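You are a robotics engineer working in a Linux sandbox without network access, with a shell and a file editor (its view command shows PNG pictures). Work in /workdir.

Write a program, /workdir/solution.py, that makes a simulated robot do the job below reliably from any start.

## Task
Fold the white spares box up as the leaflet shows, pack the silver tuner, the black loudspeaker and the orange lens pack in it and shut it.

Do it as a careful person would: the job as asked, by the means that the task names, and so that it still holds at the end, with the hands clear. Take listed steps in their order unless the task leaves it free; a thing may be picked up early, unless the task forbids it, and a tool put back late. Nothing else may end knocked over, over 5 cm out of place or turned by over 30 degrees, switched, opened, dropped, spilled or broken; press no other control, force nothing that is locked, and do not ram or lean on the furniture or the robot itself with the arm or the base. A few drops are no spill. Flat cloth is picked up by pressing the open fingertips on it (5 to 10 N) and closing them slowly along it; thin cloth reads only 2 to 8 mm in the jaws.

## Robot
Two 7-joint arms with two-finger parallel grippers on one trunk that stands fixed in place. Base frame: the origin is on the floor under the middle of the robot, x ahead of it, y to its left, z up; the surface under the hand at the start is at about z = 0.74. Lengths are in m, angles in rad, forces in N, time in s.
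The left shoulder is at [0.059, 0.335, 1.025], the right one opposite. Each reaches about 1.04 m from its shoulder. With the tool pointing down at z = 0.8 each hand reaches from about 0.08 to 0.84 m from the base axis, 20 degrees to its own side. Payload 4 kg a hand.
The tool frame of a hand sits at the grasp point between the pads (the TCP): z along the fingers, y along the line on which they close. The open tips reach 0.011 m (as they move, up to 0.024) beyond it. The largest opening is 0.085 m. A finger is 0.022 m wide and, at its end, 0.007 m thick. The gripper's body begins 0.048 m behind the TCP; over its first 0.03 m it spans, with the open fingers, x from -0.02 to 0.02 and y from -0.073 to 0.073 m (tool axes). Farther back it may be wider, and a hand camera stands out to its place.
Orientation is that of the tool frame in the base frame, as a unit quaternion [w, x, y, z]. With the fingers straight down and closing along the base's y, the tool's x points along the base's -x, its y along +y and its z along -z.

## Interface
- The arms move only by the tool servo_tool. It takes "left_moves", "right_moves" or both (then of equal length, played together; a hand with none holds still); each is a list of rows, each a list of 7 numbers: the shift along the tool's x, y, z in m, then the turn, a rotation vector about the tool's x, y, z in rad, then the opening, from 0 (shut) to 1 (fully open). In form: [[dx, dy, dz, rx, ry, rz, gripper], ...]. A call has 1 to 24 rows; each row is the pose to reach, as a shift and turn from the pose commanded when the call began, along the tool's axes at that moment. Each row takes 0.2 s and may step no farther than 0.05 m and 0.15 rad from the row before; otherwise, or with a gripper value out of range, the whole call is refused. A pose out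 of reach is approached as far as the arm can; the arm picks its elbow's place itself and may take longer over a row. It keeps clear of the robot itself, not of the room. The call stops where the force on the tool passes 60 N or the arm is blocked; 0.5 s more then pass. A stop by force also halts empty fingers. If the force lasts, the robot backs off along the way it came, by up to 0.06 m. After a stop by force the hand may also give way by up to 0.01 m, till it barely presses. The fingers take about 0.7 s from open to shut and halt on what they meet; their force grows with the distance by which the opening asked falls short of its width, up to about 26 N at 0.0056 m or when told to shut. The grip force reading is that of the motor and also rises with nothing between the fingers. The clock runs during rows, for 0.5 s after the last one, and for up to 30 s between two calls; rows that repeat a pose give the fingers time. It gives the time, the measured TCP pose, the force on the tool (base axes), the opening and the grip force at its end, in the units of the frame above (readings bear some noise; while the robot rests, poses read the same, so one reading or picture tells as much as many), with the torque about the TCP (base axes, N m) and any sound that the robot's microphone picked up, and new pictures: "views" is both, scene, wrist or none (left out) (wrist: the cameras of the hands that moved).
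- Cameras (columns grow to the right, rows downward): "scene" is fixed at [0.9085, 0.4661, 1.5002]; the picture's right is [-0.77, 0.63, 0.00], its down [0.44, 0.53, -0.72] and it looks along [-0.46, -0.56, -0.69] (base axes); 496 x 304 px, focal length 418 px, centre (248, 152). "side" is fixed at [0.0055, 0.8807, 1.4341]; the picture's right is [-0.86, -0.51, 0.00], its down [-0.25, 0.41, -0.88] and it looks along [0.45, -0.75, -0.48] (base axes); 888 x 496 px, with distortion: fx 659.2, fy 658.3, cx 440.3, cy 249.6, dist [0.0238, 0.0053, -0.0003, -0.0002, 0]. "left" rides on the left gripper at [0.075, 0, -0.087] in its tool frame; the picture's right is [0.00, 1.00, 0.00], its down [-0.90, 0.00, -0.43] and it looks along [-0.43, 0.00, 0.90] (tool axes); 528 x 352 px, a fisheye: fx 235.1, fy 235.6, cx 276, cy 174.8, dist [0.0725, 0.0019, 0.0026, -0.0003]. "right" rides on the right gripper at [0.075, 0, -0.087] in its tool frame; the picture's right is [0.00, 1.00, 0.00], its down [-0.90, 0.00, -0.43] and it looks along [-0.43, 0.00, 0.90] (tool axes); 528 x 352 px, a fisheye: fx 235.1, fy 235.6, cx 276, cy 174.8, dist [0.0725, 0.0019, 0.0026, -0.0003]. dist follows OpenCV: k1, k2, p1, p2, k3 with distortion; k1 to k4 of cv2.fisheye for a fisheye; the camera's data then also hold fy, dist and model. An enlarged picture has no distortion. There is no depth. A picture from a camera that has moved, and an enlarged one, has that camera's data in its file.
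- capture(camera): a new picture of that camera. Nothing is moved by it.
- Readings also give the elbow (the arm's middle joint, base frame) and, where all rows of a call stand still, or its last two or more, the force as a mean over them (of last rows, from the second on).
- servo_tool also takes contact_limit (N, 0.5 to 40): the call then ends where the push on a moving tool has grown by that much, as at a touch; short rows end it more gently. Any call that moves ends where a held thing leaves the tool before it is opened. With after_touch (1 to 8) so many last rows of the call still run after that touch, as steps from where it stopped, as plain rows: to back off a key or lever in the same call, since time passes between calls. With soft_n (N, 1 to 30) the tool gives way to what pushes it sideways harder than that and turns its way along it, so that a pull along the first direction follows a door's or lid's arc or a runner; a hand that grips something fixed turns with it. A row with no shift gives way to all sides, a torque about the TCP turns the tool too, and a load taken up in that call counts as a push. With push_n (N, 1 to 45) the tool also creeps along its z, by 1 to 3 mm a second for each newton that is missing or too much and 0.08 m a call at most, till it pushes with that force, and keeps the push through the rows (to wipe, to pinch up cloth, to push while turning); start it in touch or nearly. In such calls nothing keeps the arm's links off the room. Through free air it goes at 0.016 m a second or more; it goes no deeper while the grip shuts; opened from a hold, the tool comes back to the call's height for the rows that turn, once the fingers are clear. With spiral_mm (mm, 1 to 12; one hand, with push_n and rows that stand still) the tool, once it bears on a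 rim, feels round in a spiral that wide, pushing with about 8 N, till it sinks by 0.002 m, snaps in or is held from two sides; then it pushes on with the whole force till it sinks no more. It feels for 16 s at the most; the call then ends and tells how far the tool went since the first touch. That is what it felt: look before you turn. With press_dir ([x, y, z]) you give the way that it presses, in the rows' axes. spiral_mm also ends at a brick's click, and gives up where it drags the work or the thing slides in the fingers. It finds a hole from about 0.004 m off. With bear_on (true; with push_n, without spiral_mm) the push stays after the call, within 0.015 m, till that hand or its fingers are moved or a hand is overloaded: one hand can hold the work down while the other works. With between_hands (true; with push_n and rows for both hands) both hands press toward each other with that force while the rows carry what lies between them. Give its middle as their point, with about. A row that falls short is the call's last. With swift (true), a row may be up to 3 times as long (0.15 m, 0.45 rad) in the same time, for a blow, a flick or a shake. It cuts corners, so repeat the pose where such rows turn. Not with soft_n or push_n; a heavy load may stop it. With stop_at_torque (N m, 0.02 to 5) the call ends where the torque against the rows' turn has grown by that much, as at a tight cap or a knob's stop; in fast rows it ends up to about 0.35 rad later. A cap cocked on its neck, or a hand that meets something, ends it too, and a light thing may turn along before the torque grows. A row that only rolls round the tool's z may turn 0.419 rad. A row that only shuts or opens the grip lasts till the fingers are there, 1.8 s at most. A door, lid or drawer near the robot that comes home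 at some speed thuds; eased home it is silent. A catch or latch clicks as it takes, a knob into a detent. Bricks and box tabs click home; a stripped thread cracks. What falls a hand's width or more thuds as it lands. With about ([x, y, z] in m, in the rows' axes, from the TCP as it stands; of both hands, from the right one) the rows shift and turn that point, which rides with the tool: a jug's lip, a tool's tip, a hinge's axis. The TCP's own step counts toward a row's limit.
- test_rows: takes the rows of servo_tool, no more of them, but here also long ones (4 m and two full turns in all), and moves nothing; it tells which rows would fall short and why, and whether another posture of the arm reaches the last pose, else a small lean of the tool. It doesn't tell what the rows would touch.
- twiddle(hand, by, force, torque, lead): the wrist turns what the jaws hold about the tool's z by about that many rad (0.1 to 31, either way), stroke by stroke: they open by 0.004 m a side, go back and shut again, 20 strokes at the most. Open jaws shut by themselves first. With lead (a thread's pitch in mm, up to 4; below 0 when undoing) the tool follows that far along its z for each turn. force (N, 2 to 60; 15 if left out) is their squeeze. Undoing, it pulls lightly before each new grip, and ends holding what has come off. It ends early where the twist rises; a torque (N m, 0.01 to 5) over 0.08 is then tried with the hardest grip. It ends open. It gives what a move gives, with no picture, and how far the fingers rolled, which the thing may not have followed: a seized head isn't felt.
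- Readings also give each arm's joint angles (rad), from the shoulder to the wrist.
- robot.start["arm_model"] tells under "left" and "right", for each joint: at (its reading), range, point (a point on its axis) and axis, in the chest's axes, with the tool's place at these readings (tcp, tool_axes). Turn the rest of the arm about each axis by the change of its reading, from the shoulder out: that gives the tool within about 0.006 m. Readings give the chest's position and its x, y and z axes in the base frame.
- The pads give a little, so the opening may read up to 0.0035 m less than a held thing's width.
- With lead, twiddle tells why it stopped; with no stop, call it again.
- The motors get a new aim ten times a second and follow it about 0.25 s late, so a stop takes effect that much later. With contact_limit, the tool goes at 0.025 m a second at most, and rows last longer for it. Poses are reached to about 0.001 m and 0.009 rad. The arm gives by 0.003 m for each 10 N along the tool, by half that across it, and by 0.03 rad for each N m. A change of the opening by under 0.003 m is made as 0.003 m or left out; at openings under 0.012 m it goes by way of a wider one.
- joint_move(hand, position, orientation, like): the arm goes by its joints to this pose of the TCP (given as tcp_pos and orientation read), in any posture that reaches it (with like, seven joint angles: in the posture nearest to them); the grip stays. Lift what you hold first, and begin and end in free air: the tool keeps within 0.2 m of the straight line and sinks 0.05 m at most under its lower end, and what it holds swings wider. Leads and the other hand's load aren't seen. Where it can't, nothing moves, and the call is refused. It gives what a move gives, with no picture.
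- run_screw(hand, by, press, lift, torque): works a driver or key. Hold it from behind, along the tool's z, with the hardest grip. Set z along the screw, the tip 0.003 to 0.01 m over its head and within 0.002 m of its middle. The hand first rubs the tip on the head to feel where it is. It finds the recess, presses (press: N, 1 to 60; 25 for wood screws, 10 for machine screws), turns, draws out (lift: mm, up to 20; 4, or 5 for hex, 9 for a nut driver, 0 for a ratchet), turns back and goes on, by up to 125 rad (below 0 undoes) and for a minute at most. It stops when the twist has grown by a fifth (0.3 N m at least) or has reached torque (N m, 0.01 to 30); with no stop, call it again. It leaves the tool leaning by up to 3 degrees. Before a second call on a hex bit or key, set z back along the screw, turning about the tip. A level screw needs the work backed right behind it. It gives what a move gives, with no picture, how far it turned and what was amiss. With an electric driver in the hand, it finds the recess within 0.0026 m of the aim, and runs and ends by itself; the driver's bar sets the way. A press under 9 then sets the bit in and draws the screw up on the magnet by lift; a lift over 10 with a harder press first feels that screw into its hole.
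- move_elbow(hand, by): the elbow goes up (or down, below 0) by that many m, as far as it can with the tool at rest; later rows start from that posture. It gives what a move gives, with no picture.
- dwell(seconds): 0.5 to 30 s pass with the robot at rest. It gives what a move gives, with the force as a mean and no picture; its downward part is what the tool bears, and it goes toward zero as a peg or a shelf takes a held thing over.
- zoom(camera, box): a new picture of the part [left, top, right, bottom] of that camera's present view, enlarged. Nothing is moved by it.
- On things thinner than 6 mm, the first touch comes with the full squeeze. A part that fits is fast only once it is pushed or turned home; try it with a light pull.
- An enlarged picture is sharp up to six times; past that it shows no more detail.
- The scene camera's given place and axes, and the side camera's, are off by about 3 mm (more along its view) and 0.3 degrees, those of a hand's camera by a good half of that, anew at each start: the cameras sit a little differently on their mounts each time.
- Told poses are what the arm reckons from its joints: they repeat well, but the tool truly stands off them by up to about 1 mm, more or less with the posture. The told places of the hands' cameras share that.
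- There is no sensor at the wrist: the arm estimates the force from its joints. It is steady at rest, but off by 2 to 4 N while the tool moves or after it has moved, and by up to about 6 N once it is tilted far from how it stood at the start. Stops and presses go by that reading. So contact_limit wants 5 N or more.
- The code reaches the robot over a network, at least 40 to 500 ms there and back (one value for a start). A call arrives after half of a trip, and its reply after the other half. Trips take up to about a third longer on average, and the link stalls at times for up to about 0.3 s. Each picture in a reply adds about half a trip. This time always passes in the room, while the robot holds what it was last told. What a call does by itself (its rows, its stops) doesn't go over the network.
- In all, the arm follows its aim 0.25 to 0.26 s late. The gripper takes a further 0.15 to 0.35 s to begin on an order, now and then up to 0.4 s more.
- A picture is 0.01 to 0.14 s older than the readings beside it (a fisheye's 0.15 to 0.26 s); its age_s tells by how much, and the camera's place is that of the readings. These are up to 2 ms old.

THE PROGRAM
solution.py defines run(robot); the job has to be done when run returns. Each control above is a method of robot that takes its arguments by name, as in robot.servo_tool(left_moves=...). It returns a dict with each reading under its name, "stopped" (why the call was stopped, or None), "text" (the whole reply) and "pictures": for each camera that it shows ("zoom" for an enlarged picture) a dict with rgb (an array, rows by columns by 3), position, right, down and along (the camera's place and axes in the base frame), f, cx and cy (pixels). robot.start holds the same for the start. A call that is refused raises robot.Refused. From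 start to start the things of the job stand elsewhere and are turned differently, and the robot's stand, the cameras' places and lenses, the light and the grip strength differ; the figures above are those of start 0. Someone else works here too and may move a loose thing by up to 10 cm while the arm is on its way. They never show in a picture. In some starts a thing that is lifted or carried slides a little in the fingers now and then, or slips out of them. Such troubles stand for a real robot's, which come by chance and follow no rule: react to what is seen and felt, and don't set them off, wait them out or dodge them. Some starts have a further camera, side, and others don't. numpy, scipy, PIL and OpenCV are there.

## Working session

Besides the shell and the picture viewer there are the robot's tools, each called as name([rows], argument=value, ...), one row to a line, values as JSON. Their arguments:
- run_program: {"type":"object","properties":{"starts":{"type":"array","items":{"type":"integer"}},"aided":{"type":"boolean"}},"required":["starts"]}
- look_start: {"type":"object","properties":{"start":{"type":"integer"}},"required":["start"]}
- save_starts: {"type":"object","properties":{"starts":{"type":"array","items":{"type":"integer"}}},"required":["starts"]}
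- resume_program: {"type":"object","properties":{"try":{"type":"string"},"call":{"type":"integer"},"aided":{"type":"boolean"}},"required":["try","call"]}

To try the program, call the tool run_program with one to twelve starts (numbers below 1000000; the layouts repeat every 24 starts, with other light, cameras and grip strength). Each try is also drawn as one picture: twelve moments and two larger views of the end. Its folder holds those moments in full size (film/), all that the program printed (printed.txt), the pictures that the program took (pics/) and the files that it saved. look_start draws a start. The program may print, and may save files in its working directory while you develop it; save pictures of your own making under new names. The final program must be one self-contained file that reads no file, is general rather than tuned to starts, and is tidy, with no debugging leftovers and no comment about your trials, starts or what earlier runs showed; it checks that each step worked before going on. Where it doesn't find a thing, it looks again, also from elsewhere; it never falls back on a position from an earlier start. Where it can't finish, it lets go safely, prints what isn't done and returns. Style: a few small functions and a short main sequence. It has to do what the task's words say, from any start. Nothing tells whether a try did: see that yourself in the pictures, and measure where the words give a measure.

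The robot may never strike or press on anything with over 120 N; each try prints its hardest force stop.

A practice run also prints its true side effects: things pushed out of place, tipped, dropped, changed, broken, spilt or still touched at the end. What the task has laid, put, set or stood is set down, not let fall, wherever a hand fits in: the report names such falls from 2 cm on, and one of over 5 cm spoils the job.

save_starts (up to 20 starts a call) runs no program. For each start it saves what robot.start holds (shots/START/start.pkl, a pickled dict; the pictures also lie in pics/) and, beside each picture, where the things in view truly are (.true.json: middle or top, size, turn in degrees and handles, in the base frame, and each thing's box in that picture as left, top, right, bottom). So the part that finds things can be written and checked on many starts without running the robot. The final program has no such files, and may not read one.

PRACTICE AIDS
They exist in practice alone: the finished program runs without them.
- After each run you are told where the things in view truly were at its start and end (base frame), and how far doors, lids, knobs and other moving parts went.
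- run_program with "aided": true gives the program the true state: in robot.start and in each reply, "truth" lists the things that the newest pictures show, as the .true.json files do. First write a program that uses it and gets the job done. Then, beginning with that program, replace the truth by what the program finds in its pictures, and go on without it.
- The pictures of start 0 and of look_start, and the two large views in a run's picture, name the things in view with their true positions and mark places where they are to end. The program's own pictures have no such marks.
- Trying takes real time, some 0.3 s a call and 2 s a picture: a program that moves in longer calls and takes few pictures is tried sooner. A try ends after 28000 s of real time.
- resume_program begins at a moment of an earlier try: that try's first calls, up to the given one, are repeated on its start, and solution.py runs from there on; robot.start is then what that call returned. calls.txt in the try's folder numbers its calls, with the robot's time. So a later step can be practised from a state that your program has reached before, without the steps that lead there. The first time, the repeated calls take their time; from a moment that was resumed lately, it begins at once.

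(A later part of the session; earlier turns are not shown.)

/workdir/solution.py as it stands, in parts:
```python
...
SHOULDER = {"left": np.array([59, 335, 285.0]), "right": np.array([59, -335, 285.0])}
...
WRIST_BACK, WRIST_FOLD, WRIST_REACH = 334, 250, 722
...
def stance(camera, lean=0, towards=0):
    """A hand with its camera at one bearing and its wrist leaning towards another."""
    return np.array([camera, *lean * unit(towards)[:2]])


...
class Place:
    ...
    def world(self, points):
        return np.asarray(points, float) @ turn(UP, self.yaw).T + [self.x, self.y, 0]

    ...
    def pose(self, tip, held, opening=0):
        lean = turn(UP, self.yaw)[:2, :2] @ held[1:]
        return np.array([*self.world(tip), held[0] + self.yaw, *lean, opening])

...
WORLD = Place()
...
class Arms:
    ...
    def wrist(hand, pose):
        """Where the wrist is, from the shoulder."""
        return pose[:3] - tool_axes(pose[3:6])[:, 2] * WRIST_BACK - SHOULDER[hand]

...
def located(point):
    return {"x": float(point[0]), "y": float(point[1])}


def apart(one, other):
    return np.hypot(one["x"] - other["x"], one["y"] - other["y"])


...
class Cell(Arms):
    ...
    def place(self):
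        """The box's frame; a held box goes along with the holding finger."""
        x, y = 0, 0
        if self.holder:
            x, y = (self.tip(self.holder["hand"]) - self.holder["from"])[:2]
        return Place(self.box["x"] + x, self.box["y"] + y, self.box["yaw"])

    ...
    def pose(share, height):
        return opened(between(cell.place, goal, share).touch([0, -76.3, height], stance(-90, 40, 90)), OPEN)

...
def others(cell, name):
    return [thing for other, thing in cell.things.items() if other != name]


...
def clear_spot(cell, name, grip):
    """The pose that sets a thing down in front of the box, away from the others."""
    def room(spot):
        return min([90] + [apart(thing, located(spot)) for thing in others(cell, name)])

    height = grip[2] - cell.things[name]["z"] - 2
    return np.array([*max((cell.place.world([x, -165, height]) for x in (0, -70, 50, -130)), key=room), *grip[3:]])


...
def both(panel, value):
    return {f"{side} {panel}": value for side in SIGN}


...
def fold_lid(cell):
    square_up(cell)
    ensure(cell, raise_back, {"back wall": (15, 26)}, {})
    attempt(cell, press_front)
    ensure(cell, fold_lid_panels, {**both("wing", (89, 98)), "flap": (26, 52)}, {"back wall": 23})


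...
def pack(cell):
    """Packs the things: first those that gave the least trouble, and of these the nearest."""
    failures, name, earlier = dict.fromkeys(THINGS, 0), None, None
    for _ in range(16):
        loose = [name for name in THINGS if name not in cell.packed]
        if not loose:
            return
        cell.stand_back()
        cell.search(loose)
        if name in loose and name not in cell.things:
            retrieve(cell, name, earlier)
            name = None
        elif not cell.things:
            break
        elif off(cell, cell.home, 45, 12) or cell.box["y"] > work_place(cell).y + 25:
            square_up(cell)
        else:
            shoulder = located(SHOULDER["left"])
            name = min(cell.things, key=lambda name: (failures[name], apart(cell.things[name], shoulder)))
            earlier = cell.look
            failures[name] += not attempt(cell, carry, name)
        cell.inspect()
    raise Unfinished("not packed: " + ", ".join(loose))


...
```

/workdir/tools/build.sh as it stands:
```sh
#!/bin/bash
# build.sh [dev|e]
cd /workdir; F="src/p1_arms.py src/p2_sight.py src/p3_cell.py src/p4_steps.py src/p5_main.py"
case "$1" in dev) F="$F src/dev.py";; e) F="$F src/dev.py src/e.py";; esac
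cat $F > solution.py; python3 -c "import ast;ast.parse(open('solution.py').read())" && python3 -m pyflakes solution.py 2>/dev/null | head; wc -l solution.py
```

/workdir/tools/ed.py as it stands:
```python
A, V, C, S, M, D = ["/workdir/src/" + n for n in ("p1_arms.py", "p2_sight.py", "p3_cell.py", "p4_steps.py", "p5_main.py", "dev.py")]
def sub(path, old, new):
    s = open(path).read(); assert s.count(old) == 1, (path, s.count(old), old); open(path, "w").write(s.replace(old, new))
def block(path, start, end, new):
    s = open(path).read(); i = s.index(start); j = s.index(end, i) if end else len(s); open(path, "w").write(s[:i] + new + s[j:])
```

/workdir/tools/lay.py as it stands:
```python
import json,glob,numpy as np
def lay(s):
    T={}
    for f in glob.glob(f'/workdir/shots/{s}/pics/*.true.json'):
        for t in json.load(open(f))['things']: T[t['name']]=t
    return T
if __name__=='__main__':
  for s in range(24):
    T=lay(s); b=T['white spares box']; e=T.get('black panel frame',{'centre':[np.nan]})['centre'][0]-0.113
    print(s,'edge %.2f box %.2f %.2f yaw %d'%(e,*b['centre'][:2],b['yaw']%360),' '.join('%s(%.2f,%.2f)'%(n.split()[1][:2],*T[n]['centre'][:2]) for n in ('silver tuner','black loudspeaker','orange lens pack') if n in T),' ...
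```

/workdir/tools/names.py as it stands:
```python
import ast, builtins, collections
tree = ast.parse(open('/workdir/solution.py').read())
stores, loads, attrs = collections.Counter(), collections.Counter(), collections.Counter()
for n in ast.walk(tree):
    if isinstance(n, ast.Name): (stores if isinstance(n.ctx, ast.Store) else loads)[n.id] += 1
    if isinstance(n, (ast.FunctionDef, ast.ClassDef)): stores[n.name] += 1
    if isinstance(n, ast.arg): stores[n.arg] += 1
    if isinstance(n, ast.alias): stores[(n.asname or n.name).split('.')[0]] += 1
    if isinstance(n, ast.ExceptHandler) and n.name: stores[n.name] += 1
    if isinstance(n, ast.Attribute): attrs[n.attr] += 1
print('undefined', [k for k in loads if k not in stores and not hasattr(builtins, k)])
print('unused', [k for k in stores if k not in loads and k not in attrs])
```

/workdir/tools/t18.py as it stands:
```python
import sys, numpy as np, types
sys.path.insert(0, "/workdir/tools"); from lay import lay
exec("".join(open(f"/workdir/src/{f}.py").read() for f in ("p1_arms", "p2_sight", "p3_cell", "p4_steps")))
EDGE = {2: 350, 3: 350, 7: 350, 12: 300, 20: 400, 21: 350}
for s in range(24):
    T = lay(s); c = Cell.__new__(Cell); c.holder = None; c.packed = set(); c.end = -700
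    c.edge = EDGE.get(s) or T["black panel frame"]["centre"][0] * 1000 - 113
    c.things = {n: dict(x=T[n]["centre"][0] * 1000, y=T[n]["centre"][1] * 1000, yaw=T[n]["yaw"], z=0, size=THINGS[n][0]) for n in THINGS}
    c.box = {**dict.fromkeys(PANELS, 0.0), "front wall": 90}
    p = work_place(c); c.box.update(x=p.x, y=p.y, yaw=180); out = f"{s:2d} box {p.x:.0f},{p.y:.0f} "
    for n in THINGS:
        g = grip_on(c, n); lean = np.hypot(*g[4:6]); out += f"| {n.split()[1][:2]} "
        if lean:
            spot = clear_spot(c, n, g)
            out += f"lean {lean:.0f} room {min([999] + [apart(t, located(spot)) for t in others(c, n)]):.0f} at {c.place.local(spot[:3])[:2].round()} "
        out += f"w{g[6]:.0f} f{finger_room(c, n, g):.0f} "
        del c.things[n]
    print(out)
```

```bash
cd /workdir && cat > /tmp/f3.py <<'EOF'
import sys
sys.path.insert(0, "tools")
from ed import *
sub(M, """            shoulder = located(SHOULDER["left"])
            name = min(cell.things, key=lambda name: (failures[name], apart(cell.things[name], shoulder)))
""", """            name = min((name for name in loose if name in cell.things), key=lambda name: failures[name] // 3)
""")
sub(M, '''"""Packs the things: first those that gave the least trouble, and of these the nearest."""''',
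       '''"""Packs the things in their order; one that keeps giving trouble waits till its neighbours are gone."""''')
sub(M, "    for _ in range(16):\n", "    for _ in range(20):\n")
sub(M, """both("wing", (89, 98))""", """both("wing", (87, 98))""")
sub(S, '''    """The pose that sets a thing down in front of the box, away from the others."""
    def room(spot):
        return min([90] + [apart(thing, located(spot)) for thing in others(cell, name)])

    height = grip[2] - cell.things[name]["z"] - 2
    return np.array([*max((cell.place.world([x, -165, height]) for x in (0, -70, 50, -130)), key=room), *grip[3:]])
''', '''    """The pose that sets a thing down in front of the box, in easy reach and away from the others."""
    def merit(spot):
        room = min([90] + [apart(thing, located(spot)) for thing in others(cell, name)])
        return np.linalg.norm(cell.wrist("left", WORLD.pose(spot, stance(0)))) < WRIST_REACH - 30, room

    height = grip[2] - cell.things[name]["z"] - 2
    spots = [cell.place.world([x, y, height]) for y in (-165, -230) for x in (0, -70, 50, -130)]
    return np.array([*max(spots, key=merit), *grip[3:]])
''')
EOF
python3 /tmp/f3.py; python3 tools/t18.py | grep lean; sh tools/build.sh; python3 tools/names.py; awk 'length>120' solution.py
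```

```text
 3 box 510,-121 | tu w38 f14 | lo lean 5 room 115 at [-130. -165.] w32 f14 | le w40 f14 
 5 box 513,-118 | tu w38 f14 | lo lean 5 room 159 at [   0. -165.] w32 f14 | le w40 f14 
 9 box 563,-20 | tu w38 f14 | lo lean 5 room 148 at [   0. -165.] w32 f14 | le w40 f14 
11 box 563,-57 | tu w38 f14 | lo w32 f14 | le lean 12 room 999 at [   0. -165.] w40 f14 
14 box 553,-20 | tu w38 f14 | lo w32 f14 | le lean 20 room 999 at [   0. -165.] w56 f14 
15 box 513,-114 | tu lean 9 room 103 at [ -70. -230.] w52 f14 | lo w32 f14 | le w40 f14 
16 box 553,-20 | tu w38 f14 | lo w32 f14 | le lean 30 room 999 at [   0. -165.] w40 f14 
17 box 553,-32 | tu lean 20 room 105 at [   0. -165.] w52 f14 | lo w32 f14 | le lean 24 room 999 at [   0. -165.] w56 f14 
19 box 603,-144 | tu lean 5 room 99 at [  50. -230.] w38 f14 | lo lean 11 room 99 at [  50. -230.] w70 f14 | le w40 f14 
23 box 553,-166 | tu w38 f14 | lo lean 12 room 122 at [ -70. -165.] w70 f14 | le w40 f14 
1258 solution.py
undefined []
unused ['run', '_']
```

run_program(starts=[87,89,91,95,81,79], aided=false)

```text
start 87: the program ran to its end; ended at 650 s after 312 calls; force stops 0; side effects: none; picture: runs/131_start87/film.png
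truly, at the start (base frame, m): white spares box middle [0.481, -0.183, 0.741], turned -179.0 degrees; silver tuner middle [0.729, -0.017, 0.748], turned -84.0 degrees; white spares box inside top [0.481, -0.184, 0.743], turned -179.0 degrees; black loudspeaker middle [0.443, 0.066, 0.749], turned 107.0 degrees; orange lens pack middle [0.63, 0.024, 0.75], turned 16.0 degrees; white spares box back wall middle [0.482, -0.289, 0.741], turned to -0.0 degrees (shut 90.0, open 0.0); black panel frame middle [0.466, 0.265, 0.744], turned -90.0 degrees; small diffuser middle [0.646, 0.255, 0.761], turned -90.0 degrees; white spares box left back ear middle [0.593, -0.287, 0.741], turned to 0.0 degrees (shut 90.0, open 0.0); white spares box left side middle [0.592, -0.181, 0.741], turned to 0.0 degrees (shut 90.0, open 0.0); white spares box right back ear middle [0.372, -0.29, 0.741], turned to 0.0 degrees (shut 90.0, open 0.0); white spares box right side middle [0.37, -0.184, 0.741], turned to 0.0 degrees (shut 90.0, open 0.0); white spares box lid middle [0.484, -0.39, 0.741], turned to 0.0 degrees (shut 90.0, open 0.0); white spares box front wall middle [0.48, -0.076, 0.741], turned to -0.0 degrees (shut 90.0, open 0.0); white spares box left lid wing middle [0.585, -0.392, 0.741], turned to 0.0 degrees (shut 90.0, open 0.0); white spares box right lid wing middle [0.383, -0.394, 0.741], turned to 0.0 degrees (shut 90.0, open 0.0)
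truly, at the end (base frame, m): white spares box middle [0.507, -0.076, 0.741], turned -180.0 degrees; silver tuner middle [0.546, -0.061, 0.751], turned 0.0 degrees; white spares box inside top [0.507, -0.078, 0.743], turned -180.0 degrees; black loudspeaker middle [0.506, -0.118, 0.752], turned -180.0 degrees; orange lens pack middle [0.469, -0.06, 0.753], turned 0.0 degrees; black panel frame middle [0.466, 0.265, 0.744], turned -90.0 degrees; small diffuser middle [0.656, 0.254, 0.761], turned -96.0 degrees; white spares box right back ear middle [0.449, -0.155, 0.766], turned to 89.5 degrees (shut 90.0, open 0.0); plate rest middle [0.646, 0.255, 0.75], turned -90.0 degrees; white spares box back wall middle [0.508, -0.159, 0.766], turned to 87.6 degrees (shut 90.0, open 0.0); white spares box wall top middle [0.506, 0.002, 0.79], turned to 90.9 degrees (shut 90.0, open 0.0); white spares box front wall middle [0.506, 0.006, 0.766], turned to 89.4 degrees (shut 90.0, open 0.0); white spares box inner wall middle [0.507, -0.001, 0.766], turned to 88.2 degrees (shut 90.0, open 0.0); white spares box left back ear middle [0.566, -0.154, 0.766], turned to 89.5 degrees (shut 90.0, open 0.0); white spares box left front ear middle [0.563, 0.003, 0.766], turned to 89.6 degrees (shut 90.0, open 0.0); white spares box lid middle [0.507, -0.083, 0.788], turned to 94.6 degrees (shut 90.0, open 0.0)
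truly, parts that move: white spares box back wall turns from 90 (shut) to 0 (open) degrees: -0 at the start, -2.3 to 90.5 on the way, 87.6 at the end; white spares box left back ear turns from 90 (shut) to 0 (open) degrees: 0 at the start, -78.9 to 171.1 on the way, 89.5 at the end; white spares box left side turns from 90 (shut) to 0 (open) degrees: 0 at the start, 0 to 161.3 on the way, 90.7 at the end; white spares box right back ear turns from 90 (shut) to 0 (open) degrees: 0 at the start, -77.3 to 166.8 on the way, 89.5 at the end; white spares box right side turns from 90 (shut) to 0 (open) degrees: 0 at the start, 0 to 160.5 on the way, 90.6 at the end; white spares box lid turns from 90 (shut) to 0 (open) degrees: 0 at the start, -1.1 to 94.6 on the way, 94.6 at the end; white spares box front wall turns from 90 (shut) to 0 (open) degrees: -0 at the start, -0 to 90.7 on the way, 89.4 at the end; white spares box left lid wing turns from 90 (shut) to 0 (open) degrees: 0 at the start, 0 to 170 on the way, 99.3 at the end
The box is folded, packed and shut.

start 89: the program ran to its end; ended at 660 s after 339 calls; force stops 0; side effects: none; picture: runs/131_start89/film.png
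truly, at the start (base frame, m): white spares box middle [0.603, -0.179, 0.741], turned -142.0 degrees; silver tuner middle [0.774, -0.064, 0.748], turned 39.0 degrees; white spares box inside top [0.604, -0.18, 0.743], turned -142.0 degrees; black loudspeaker middle [0.656, 0.114, 0.749], turned 104.0 degrees; orange lens pack middle [0.865, 0.106, 0.75], turned -131.0 degrees; white spares box right side middle [0.516, -0.248, 0.741], turned to 0.0 degrees (shut 90.0, open 0.0); white spares box right back ear middle [0.582, -0.33, 0.741], turned to 0.0 degrees (shut 90.0, open 0.0); white spares box right front ear middle [0.45, -0.163, 0.741], turned to -0.0 degrees (shut 90.0, open 0.0); black panel frame middle [0.566, 0.365, 0.744], turned -90.0 degrees; white spares box front wall middle [0.537, -0.095, 0.741], turned to -0.0 degrees (shut 90.0, open 0.0); white spares box back wall middle [0.669, -0.262, 0.741], turned to -0.0 degrees (shut 90.0, open 0.0); white spares box right lid wing middle [0.655, -0.406, 0.741], turned to 0.0 degrees (shut 90.0, open 0.0); white spares box wall top middle [0.52, -0.073, 0.741], turned to -0.0 degrees (shut 90.0, open 0.0); white spares box inner wall middle [0.503, -0.052, 0.741], turned to 0.0 degrees (shut 90.0, open 0.0); white spares box left front ear middle [0.624, -0.025, 0.741], turned to -0.0 degrees (shut 90.0, open 0.0); small diffuser middle [0.746, 0.355, 0.761], turned -90.0 degrees
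truly, at the end (base frame, m): white spares box middle [0.545, -0.031, 0.741], turned -180.0 degrees; silver tuner middle [0.589, -0.013, 0.751], turned 0.0 degrees; white spares box inside top [0.545, -0.032, 0.743], turned -180.0 degrees; black loudspeaker middle [0.544, -0.072, 0.752], turned -180.0 degrees; orange lens pack middle [0.506, -0.013, 0.753], turned -180.0 degrees; black panel frame middle [0.566, 0.365, 0.744], turned -90.0 degrees; white spares box right back ear middle [0.486, -0.109, 0.766], turned to 89.4 degrees (shut 90.0, open 0.0); white spares box back wall middle [0.545, -0.113, 0.766], turned to 87.5 degrees (shut 90.0, open 0.0); white spares box wall top middle [0.544, 0.048, 0.79], turned to 92.9 degrees (shut 90.0, open 0.0); white spares box front wall middle [0.544, 0.051, 0.766], turned to 89.4 degrees (shut 90.0, open 0.0); white spares box right lid wing middle [0.465, -0.035, 0.771], turned to 97.4 degrees (shut 90.0, open 0.0); white spares box inner wall middle [0.544, 0.044, 0.766], turned to 86.2 degrees (shut 90.0, open 0.0); white spares box lid middle [0.545, -0.038, 0.79], turned to 92.9 degrees (shut 90.0, open 0.0); white spares box lid flap middle [0.544, 0.04, 0.769], turned to 86.7 degrees (shut 90.0, open 0.0); white spares box right front ear middle [0.487, 0.048, 0.766], turned to 89.6 degrees (shut 90.0, open 0.0); white spares box left front ear middle [0.602, 0.048, 0.766], turned to 89.6 degrees (shut 90.0, open 0.0)
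truly, parts that move: white spares box right side turns from 90 (shut) to 0 (open) degrees: 0 at the start, -0.1 to 160.6 on the way, 89.7 at the end; white spares box right back ear turns from 90 (shut) to 0 (open) degrees: 0 at the start, -77.3 to 167 on the way, 89.4 at the end; white spares box right front ear turns from 90 (shut) to 0 (open) degrees: -0 at the start, -77.3 to 170.3 on the way, 89.6 at the end; white spares box front wall turns from 90 (shut) to 0 (open) degrees: -0 at the start, -0.1 to 90.6 on the way, 89.4 at the end; white spares box back wall turns from 90 (shut) to 0 (open) degrees: -0 at the start, -2.1 to 90.5 on the way, 87.5 at the end; white spares box right lid wing turns from 90 (shut) to 0 (open) degrees: 0 at the start, -0.1 to 167.6 on the way, 97.4 at the end; white spares box wall top turns from 90 (shut) to 0 (open) degrees: -0 at the start, -0 to 97.1 on the way, 92.9 at the end; white spares box inner wall turns from 90 (shut) to 0 (open) degrees: 0 at the start, 0 to 110 on the way, 86.2 at the end
shut: the lid has not gone all the way down
The box is folded, packed and shut.

start 91: the program ran to its end; ended at 756 s after 332 calls; force stops 0; side effects: none; picture: runs/131_start91/film.png
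truly, at the start (base frame, m): white spares box middle [0.637, -0.215, 0.741], turned -166.0 degrees; silver tuner middle [0.731, 0.062, 0.748], turned -29.0 degrees; white spares box inside top [0.637, -0.217, 0.743], turned -166.0 degrees; black loudspeaker middle [0.811, 0.141, 0.749], turned 87.0 degrees; orange lens pack middle [0.631, 0.024, 0.75], turned 88.0 degrees; white spares box right back ear middle [0.555, -0.345, 0.741], turned to 0.0 degrees (shut 90.0, open 0.0); white spares box right side middle [0.529, -0.242, 0.741], turned to 0.0 degrees (shut 90.0, open 0.0); white spares box back wall middle [0.663, -0.318, 0.741], turned to -0.0 degrees (shut 90.0, open 0.0); white spares box right lid wing middle [0.59, -0.444, 0.741], turned to 0.0 degrees (shut 90.0, open 0.0); white spares box right front ear middle [0.503, -0.138, 0.741], turned to -0.0 degrees (shut 90.0, open 0.0); white spares box lid middle [0.687, -0.416, 0.741], turned to 0.0 degrees (shut 90.0, open 0.0); white spares box front wall middle [0.611, -0.112, 0.741], turned to -0.0 degrees (shut 90.0, open 0.0); white spares box left back ear middle [0.77, -0.291, 0.741], turned to 0.0 degrees (shut 90.0, open 0.0); white spares box wall top middle [0.604, -0.085, 0.741], turned to -0.0 degrees (shut 90.0, open 0.0); white spares box left side middle [0.745, -0.188, 0.741], turned to 0.0 degrees (shut 90.0, open 0.0); white spares box left lid wing middle [0.786, -0.395, 0.741], turned to 0.0 degrees (shut 90.0, open 0.0)
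truly, at the end (base frame, m): white spares box middle [0.596, -0.071, 0.741], turned -180.0 degrees; silver tuner middle [0.632, -0.052, 0.751], turned 0.0 degrees; white spares box inside top [0.597, -0.073, 0.743], turned -180.0 degrees; black loudspeaker middle [0.595, -0.11, 0.752], turned 180.0 degrees; orange lens pack middle [0.557, -0.052, 0.753], turned -180.0 degrees; white spares box right back ear middle [0.538, -0.15, 0.766], turned to 89.5 degrees (shut 90.0, open 0.0); white spares box wall top middle [0.596, 0.007, 0.79], turned to 92.0 degrees (shut 90.0, open 0.0); black panel frame middle [0.616, 0.365, 0.744], turned -90.0 degrees; white spares box front wall middle [0.596, 0.011, 0.766], turned to 89.4 degrees (shut 90.0, open 0.0); white spares box back wall middle [0.597, -0.154, 0.766], turned to 87.6 degrees (shut 90.0, open 0.0); white spares box inner wall middle [0.596, 0.003, 0.766], turned to 87.1 degrees (shut 90.0, open 0.0); white spares box left front ear middle [0.653, 0.007, 0.766], turned to 89.6 degrees (shut 90.0, open 0.0); white spares box right front ear middle [0.539, 0.007, 0.766], turned to 89.6 degrees (shut 90.0, open 0.0); white spares box lid flap middle [0.596, -0.001, 0.765], turned to 85.5 degrees (shut 90.0, open 0.0); white spares box right lid wing middle [0.517, -0.076, 0.769], turned to 98.5 degrees (shut 90.0, open 0.0); white spares box right side middle [0.51, -0.072, 0.766], turned to 90.5 degrees (shut 90.0, open 0.0)
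truly, parts that move: white spares box right back ear turns from 90 (shut) to 0 (open) degrees: 0 at the start, -77.4 to 168 on the way, 89.5 at the end; white spares box right side turns from 90 (shut) to 0 (open) degrees: 0 at the start, -0.1 to 160.7 on the way, 90.5 at the end; white spares box back wall turns from 90 (shut) to 0 (open) degrees: -0 at the start, -2.1 to 90.5 on the way, 87.6 at the end; white spares box right lid wing turns from 90 (shut) to 0 (open) degrees: 0 at the start, -0.3 to 167.7 on the way, 98.5 at the end; white spares box right front ear turns from 90 (shut) to 0 (open) degrees: -0 at the start, -77.5 to 169.9 on the way, 89.6 at the end; white spares box lid turns from 90 (shut) to 0 (open) degrees: 0 at the start, -1.2 to 94.2 on the way, 94.2 at the end; white spares box front wall turns from 90 (shut) to 0 (open) degrees: -0 at the start, -0 to 90.6 on the way, 89.4 at the end; white spares box left back ear turns from 90 (shut) to 0 (open) degrees: 0 at the start, -78.8 to 168 on the way, 89.4 at the end
carry: stopped in row 5 (left hand): the held thing left the tool; the commanded pose is now the measured one
The box is folded, packed and shut.

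start 95: the program ran to its end; ended at 641 s after 311 calls; force stops 0; side effects: none; picture: runs/131_start95/film.png
truly, at the start (base frame, m): white spares box middle [0.684, -0.292, 0.741], turned 171.0 degrees; silver tuner middle [0.556, 0.004, 0.748], turned 174.0 degrees; white spares box inside top [0.684, -0.293, 0.743], turned 171.0 degrees; black loudspeaker middle [0.761, 0.003, 0.749], turned -141.0 degrees; orange lens pack middle [0.535, 0.084, 0.75], turned 167.0 degrees; black panel frame middle [0.566, 0.265, 0.744], turned -90.0 degrees; white spares box right side middle [0.574, -0.275, 0.741], turned to 0.0 degrees (shut 90.0, open 0.0); white spares box right back ear middle [0.559, -0.38, 0.741], turned to 0.0 degrees (shut 90.0, open 0.0); white spares box right front ear middle [0.59, -0.169, 0.741], turned to -0.0 degrees (shut 90.0, open 0.0); small diffuser middle [0.746, 0.255, 0.761], turned -90.0 degrees; plate rest middle [0.746, 0.255, 0.75], turned -90.0 degrees; white spares box right lid wing middle [0.553, -0.485, 0.741], turned to 0.0 degrees (shut 90.0, open 0.0); white spares box back wall middle [0.668, -0.397, 0.741], turned to -0.0 degrees (shut 90.0, open 0.0); white spares box front wall middle [0.7, -0.187, 0.741], turned to -0.0 degrees (shut 90.0, open 0.0); white spares box wall top middle [0.704, -0.159, 0.741], turned to -0.0 degrees (shut 90.0, open 0.0); white spares box inner wall middle [0.708, -0.132, 0.741], turned to 0.0 degrees (shut 90.0, open 0.0)
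truly, at the end (base frame, m): white spares box middle [0.547, -0.073, 0.741], turned -180.0 degrees; silver tuner middle [0.58, -0.053, 0.751], turned -180.0 degrees; white spares box inside top [0.547, -0.074, 0.743], turned -180.0 degrees; black loudspeaker middle [0.548, -0.11, 0.752], turned 180.0 degrees; orange lens pack middle [0.51, -0.052, 0.753], turned -180.0 degrees; black panel frame middle [0.566, 0.265, 0.744], turned -90.0 degrees; white spares box right back ear middle [0.488, -0.151, 0.766], turned to 89.4 degrees (shut 90.0, open 0.0); white spares box wall top middle [0.547, 0.006, 0.79], turned to 92.1 degrees (shut 90.0, open 0.0); white spares box back wall middle [0.547, -0.155, 0.766], turned to 87.6 degrees (shut 90.0, open 0.0); white spares box front wall middle [0.547, 0.009, 0.766], turned to 89.4 degrees (shut 90.0, open 0.0); white spares box inner wall middle [0.547, 0.002, 0.766], turned to 87.1 degrees (shut 90.0, open 0.0); white spares box left front ear middle [0.604, 0.006, 0.766], turned to 89.6 degrees (shut 90.0, open 0.0); white spares box lid flap middle [0.547, -0.002, 0.766], turned to 85.7 degrees (shut 90.0, open 0.0); white spares box right front ear middle [0.489, 0.006, 0.766], turned to 89.6 degrees (shut 90.0, open 0.0); white spares box right lid wing middle [0.468, -0.077, 0.77], turned to 99.4 degrees (shut 90.0, open 0.0); small diffuser middle [0.746, 0.255, 0.761], turned -90.0 degrees
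truly, parts that move: white spares box right side turns from 90 (shut) to 0 (open) degrees: 0 at the start, -0.1 to 160.9 on the way, 89.9 at the end; white spares box right back ear turns from 90 (shut) to 0 (open) degrees: 0 at the start, -78.2 to 168.9 on the way, 89.4 at the end; white spares box right front ear turns from 90 (shut) to 0 (open) degrees: -0 at the start, -78.2 to 166.8 on the way, 89.6 at the end; white spares box right lid wing turns from 90 (shut) to 0 (open) degrees: 0 at the start, -0.1 to 169.6 on the way, 99.4 at the end; white spares box back wall turns from 90 (shut) to 0 (open) degrees: -0 at the start, -2.3 to 90.5 on the way, 87.6 at the end; white spares box front wall turns from 90 (shut) to 0 (open) degrees: -0 at the start, -0 to 90.6 on the way, 89.4 at the end; white spares box wall top turns from 90 (shut) to 0 (open) degrees: -0 at the start, -0 to 98.3 on the way, 92.1 at the end; white spares box inner wall turns from 90 (shut) to 0 (open) degrees: 0 at the start, 0 to 110 on the way, 87.1 at the end
The box is folded, packed and shut.

start 81: the program ran to its end; ended at 679 s after 286 calls; force stops 0; side effects: none; picture: runs/131_start81/film.png
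truly, at the start (base frame, m): white spares box middle [0.583, -0.058, 0.741], turned -162.0 degrees; silver tuner middle [0.574, 0.238, 0.748], turned 80.0 degrees; white spares box inside top [0.583, -0.06, 0.743], turned -162.0 degrees; black loudspeaker middle [0.787, 0.237, 0.749], turned 5.0 degrees; orange lens pack middle [0.71, 0.128, 0.75], turned -36.0 degrees; white spares box right back ear middle [0.511, -0.194, 0.741], turned to 0.0 degrees (shut 90.0, open 0.0); black panel frame middle [0.516, 0.415, 0.744], turned -90.0 degrees; white spares box right side middle [0.477, -0.093, 0.741], turned to 0.0 degrees (shut 90.0, open 0.0); white spares box back wall middle [0.616, -0.159, 0.741], turned to -0.0 degrees (shut 90.0, open 0.0); white spares box right lid wing middle [0.553, -0.29, 0.741], turned to 0.0 degrees (shut 90.0, open 0.0); small diffuser middle [0.696, 0.405, 0.761], turned -90.0 degrees; white spares box lid middle [0.648, -0.255, 0.741], turned to 0.0 degrees (shut 90.0, open 0.0); white spares box right front ear middle [0.443, 0.009, 0.741], turned to -0.0 degrees (shut 90.0, open 0.0); white spares box front wall middle [0.549, 0.043, 0.741], turned to -0.0 degrees (shut 90.0, open 0.0); white spares box left back ear middle [0.721, -0.123, 0.741], turned to 0.0 degrees (shut 90.0, open 0.0); white spares box left side middle [0.688, -0.023, 0.741], turned to 0.0 degrees (shut 90.0, open 0.0)
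truly, at the end (base frame, m): white spares box middle [0.551, -0.01, 0.741], turned 180.0 degrees; silver tuner middle [0.592, 0.009, 0.751], turned 1.0 degrees; white spares box inside top [0.551, -0.012, 0.743], turned 180.0 degrees; black loudspeaker middle [0.552, -0.05, 0.752], turned 0.0 degrees; orange lens pack middle [0.514, 0.009, 0.753], turned 1.0 degrees; white spares box right back ear middle [0.493, -0.089, 0.765], turned to 89.5 degrees (shut 90.0, open 0.0); white spares box wall top middle [0.551, 0.068, 0.79], turned to 93.2 degrees (shut 90.0, open 0.0); black panel frame middle [0.516, 0.415, 0.744], turned -90.0 degrees; white spares box back wall middle [0.551, -0.093, 0.766], turned to 87.6 degrees (shut 90.0, open 0.0); white spares box front wall middle [0.551, 0.072, 0.766], turned to 89.4 degrees (shut 90.0, open 0.0); white spares box inner wall middle [0.551, 0.065, 0.766], turned to 85.9 degrees (shut 90.0, open 0.0); white spares box left front ear middle [0.608, 0.068, 0.766], turned to 89.6 degrees (shut 90.0, open 0.0); white spares box lid flap middle [0.551, 0.06, 0.766], turned to 85.7 degrees (shut 90.0, open 0.0); white spares box right front ear middle [0.495, 0.068, 0.765], turned to 89.6 degrees (shut 90.0, open 0.0); small diffuser middle [0.696, 0.405, 0.761], turned -90.0 degrees; white spares box right lid wing middle [0.472, -0.014, 0.77], turned to 99.3 degrees (shut 90.0, open 0.0)
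truly, parts that move: white spares box right back ear turns from 90 (shut) to 0 (open) degrees: 0 at the start, -77.8 to 169.8 on the way, 89.5 at the end; white spares box right side turns from 90 (shut) to 0 (open) degrees: 0 at the start, 0 to 160.6 on the way, 91.2 at the end; white spares box back wall turns from 90 (shut) to 0 (open) degrees: -0 at the start, -2.2 to 90.5 on the way, 87.6 at the end; white spares box right lid wing turns from 90 (shut) to 0 (open) degrees: 0 at the start, 0 to 168.7 on the way, 99.3 at the end; white spares box lid turns from 90 (shut) to 0 (open) degrees: 0 at the start, -1 to 94 on the way, 94 at the end; white spares box right front ear turns from 90 (shut) to 0 (open) degrees: -0 at the start, -77.8 to 168.7 on the way, 89.6 at the end; white spares box front wall turns from 90 (shut) to 0 (open) degrees: -0 at the start, -0.1 to 90.6 on the way, 89.4 at the end; white spares box left back ear turns from 90 (shut) to 0 (open) degrees: 0 at the start, -78.8 to 168.7 on the way, 89.5 at the end
The box is folded, packed and shut.

start 79: the program ran to its end; ended at 634 s after 319 calls; force stops 1, the hardest at 60 N; side effects: none; picture: runs/131_start79/film.png
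truly, at the start (base frame, m): white spares box middle [0.503, -0.184, 0.741], turned 142.0 degrees; silver tuner middle [0.468, 0.061, 0.748], turned 77.0 degrees; white spares box inside top [0.502, -0.186, 0.743], turned 142.0 degrees; black loudspeaker middle [0.565, 0.12, 0.749], turned -92.0 degrees; orange lens pack middle [0.676, 0.073, 0.75], turned 115.0 degrees; white spares box back wall middle [0.438, -0.268, 0.741], turned to -0.0 degrees (shut 90.0, open 0.0); white spares box left back ear middle [0.525, -0.336, 0.741], turned to 0.0 degrees (shut 90.0, open 0.0); white spares box left side middle [0.591, -0.253, 0.741], turned to -0.0 degrees (shut 90.0, open 0.0); white spares box right back ear middle [0.351, -0.199, 0.741], turned to 0.0 degrees (shut 90.0, open 0.0); white spares box lid middle [0.375, -0.347, 0.741], turned to -0.0 degrees (shut 90.0, open 0.0); white spares box right side middle [0.416, -0.116, 0.741], turned to 0.0 degrees (shut 90.0, open 0.0); white spares box left lid wing middle [0.453, -0.412, 0.741], turned to 0.0 degrees (shut 90.0, open 0.0); black panel frame middle [0.466, 0.315, 0.744], turned -90.0 degrees; white spares box front wall middle [0.569, -0.101, 0.741], turned to -0.0 degrees (shut 90.0, open 0.0); white spares box left front ear middle [0.657, -0.169, 0.741], turned to -0.0 degrees (shut 90.0, open 0.0); white spares box right lid wing middle [0.294, -0.288, 0.741], turned to 0.0 degrees (shut 90.0, open 0.0)
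truly, at the end (base frame, m): white spares box middle [0.505, -0.073, 0.741], turned -180.0 degrees; silver tuner middle [0.546, -0.055, 0.751], turned 1.0 degrees; white spares box inside top [0.505, -0.075, 0.743], turned -180.0 degrees; black loudspeaker middle [0.507, -0.113, 0.752], turned -179.0 degrees; orange lens pack middle [0.468, -0.055, 0.753], turned -180.0 degrees; black panel frame middle [0.466, 0.315, 0.744], turned -90.0 degrees; white spares box right back ear middle [0.447, -0.152, 0.766], turned to 89.4 degrees (shut 90.0, open 0.0); white spares box back wall middle [0.506, -0.156, 0.766], turned to 87.6 degrees (shut 90.0, open 0.0); white spares box wall top middle [0.505, 0.005, 0.791], turned to 89.1 degrees (shut 90.0, open 0.0); small diffuser middle [0.646, 0.305, 0.761], turned -90.0 degrees; white spares box front wall middle [0.505, 0.009, 0.766], turned to 89.4 degrees (shut 90.0, open 0.0); plate rest middle [0.646, 0.305, 0.75], turned -90.0 degrees; white spares box inner wall middle [0.505, 0.001, 0.766], turned to 90.1 degrees (shut 90.0, open 0.0); white spares box left back ear middle [0.565, -0.151, 0.766], turned to 89.5 degrees (shut 90.0, open 0.0); white spares box left front ear middle [0.562, 0.006, 0.766], turned to 89.6 degrees (shut 90.0, open 0.0); white spares box lid flap middle [0.505, -0.003, 0.766], turned to 85.5 degrees (shut 90.0, open 0.0)
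truly, parts that move: white spares box back wall turns from 90 (shut) to 0 (open) degrees: -0 at the start, -2.2 to 90.5 on the way, 87.6 at the end; white spares box left back ear turns from 90 (shut) to 0 (open) degrees: 0 at the start, -78.8 to 168.3 on the way, 89.5 at the end; white spares box left side turns from 90 (shut) to 0 (open) degrees: -0 at the start, -0 to 161.3 on the way, 89.4 at the end; white spares box right back ear turns from 90 (shut) to 0 (open) degrees: 0 at the start, -77.6 to 168.6 on the way, 89.4 at the end; white spares box lid turns from 90 (shut) to 0 (open) degrees: -0 at the start, -1 to 94.2 on the way, 94.2 at the end; white spares box right side turns from 90 (shut) to 0 (open) degrees: 0 at the start, 0 to 160.7 on the way, 89.7 at the end; white spares box left lid wing turns from 90 (shut) to 0 (open) degrees: 0 at the start, 0 to 168.9 on the way, 98.4 at the end; white spares box front wall turns from 90 (shut) to 0 (open) degrees: -0 at the start, -0.1 to 90.6 on the way, 89.4 at the end
raise_sides: stopped in row 2 (left hand): the force on the tool passed its limit at 60 N (the readings are from after the stop); the commanded pose is now the measured one
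carry: nothing is in the jaws
The box is folded, packed and shut.
```

```bash
cd /workdir; cp solution.py solution_131.py; ls runs/131_start87/pics | tr '\n' ' '; echo; ls runs/131_start87/film; grep -n capture runs/131_start87/calls.txt | tail -32 | awk '{printf "%s ", $1}'; echo; tail -52 runs/131_start89/calls.txt | awk '{printf "%s:%s:%s ", $1, $2, substr($4,1,3)}'; python3 - <<'EOF'
import sys; sys.path.insert(0,'tools')
from lay import lay
T=lay(15)
for n,t in T.items():
    if 'spares' not in n: print(n,t['centre'],t.get('size'),t.get('yaw'),t.get('tilt'))
EOF
```

```text
000_left.json 000_left.png 000_right.json 000_right.png 000_scene.json 000_scene.png 000_side.json 000_side.png 004_right.json 004_right.png 008_left.json 008_left.png 011_right.json 011_right.png 015_right.json 015_right.png 021_right.json 021_right.png 024_right.json 024_right.png 036_right.json 036_right.png 038_right.json 038_right.png 091_right.json 091_right.png 094_right.json 094_right.png 109_right.json 109_right.png 112_right.json 112_right.png 131_right.json 131_right.png 133_right.json 133_right.png 170_right.json 170_right.png 172_right.json 172_right.png 180_right.json 180_right.png 182_right.json 182_right.png 194_right.json 194_right.png 199_right.json 199_right.png 242_right.json 242_right.png 247_left.json 247_left.png 249_right.json 249_right.png 250_left.json 250_left.png 255_right.json 255_right.png 262_right.json 262_right.png 266_left.json 266_left.png 268_left.json 268_left.png 272_right.json 272_right.png 273_left.json 273_left.png 278_right.json 278_right.png 285_right.json 285_right.png 289_left.json 289_left.png 292_right.json 292_right.png 293_left.json 293_left.png 299_right.json 299_right.png 305_right.json 305_right.png 310_left.json 310_left.png 312_right.json 312_right.png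 313_left.json 313_left.png 318_right.json 318_right.png 324_right.json 324_right.png 327_right.json 327_right.png 334_right.json 334_right.png 340_right.json 340_right.png 359_right.json 359_right.png 
00_0s.png
01_31s.png
02_70s.png
03_94s.png
04_120s.png
05_152s.png
06_216s.png
07_269s.png
08_337s.png
09_421s.png
10_585s.png
11_650s.png
138:138 140:140 147:147 149:149 160:160 164:164 203:203 207:207 209:209 210:210 215:215 221:221 225:225 227:227 230:230 231:231 236:236 242:242 246:246 249:249 250:250 255:255 261:261 265:265 267:267 268:268 273:273 279:279 281:281 288:288 294:294 312:312 
288:554.7:ser 289:554.8:cap 290:558.1:ser 291:559.5:ser 292:561.6:ser 293:566.3:ser 294:567.4:dwe 295:567.5:cap 296:570.0:ser 297:572.5:ser 298:573.7:ser 299:579.1:ser 300:582.9:ser 301:583.0:cap 302:586.4:ser 303:588.0:ser 304:591.0:ser 305:594.5:ser 306:595.5:ser 307:597.0:ser 308:599.4:ser 309:600.8:ser 310:601.8:ser 311:602.8:ser 312:603.8:ser 313:604.7:ser 314:607.2:ser 315:609.4:ser 316:610.4:ser 317:615.9:ser 318:618.4:ser 319:619.5:dwe 320:619.6:cap 321:625.6:ser 322:628.1:ser 323:628.2:cap 324:631.1:ser 325:632.7:ser 326:635.6:ser 327:639.2:ser 328:640.2:ser 329:641.7:ser 330:644.1:ser 331:645.5:ser 332:646.4:ser 333:648.2:ser 334:650.1:ser 335:651.3:ser 336:656.7:ser 337:659.1:ser 338:660.2:dwe 339:660.4:cap silver tuner [0.729, -0.017, 0.748] [0.064, 0.038, 0.017] -84.0 0
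black loudspeaker [0.443, 0.066, 0.749] [0.07, 0.032, 0.019] 107.0 0
orange lens pack [0.63, 0.024, 0.75] [0.056, 0.04, 0.02] 16.0 0
black panel frame [0.466, 0.265, 0.744] [0.228, 0.148, 0.009] -90.0 0
```

```bash
cd /workdir && python3 - <<'EOF'
from PIL import Image, ImageDraw
names=['008_left','242_right','247_left','255_right','262_right','266_left','268_left','273_left','285_right']
W=Image.new('RGB',(528*3,352*3))
for i,n in enumerate(names):
    im=Image.open(f'runs/131_start87/pics/{n}.png').convert('RGB'); ImageDraw.Draw(im).text((5,5),n,fill=(255,255,0)); W.paste(im,(528*(i%3),352*(i//3)))
W.save('view/a.png')
EOF
```

```text
(no output)
```

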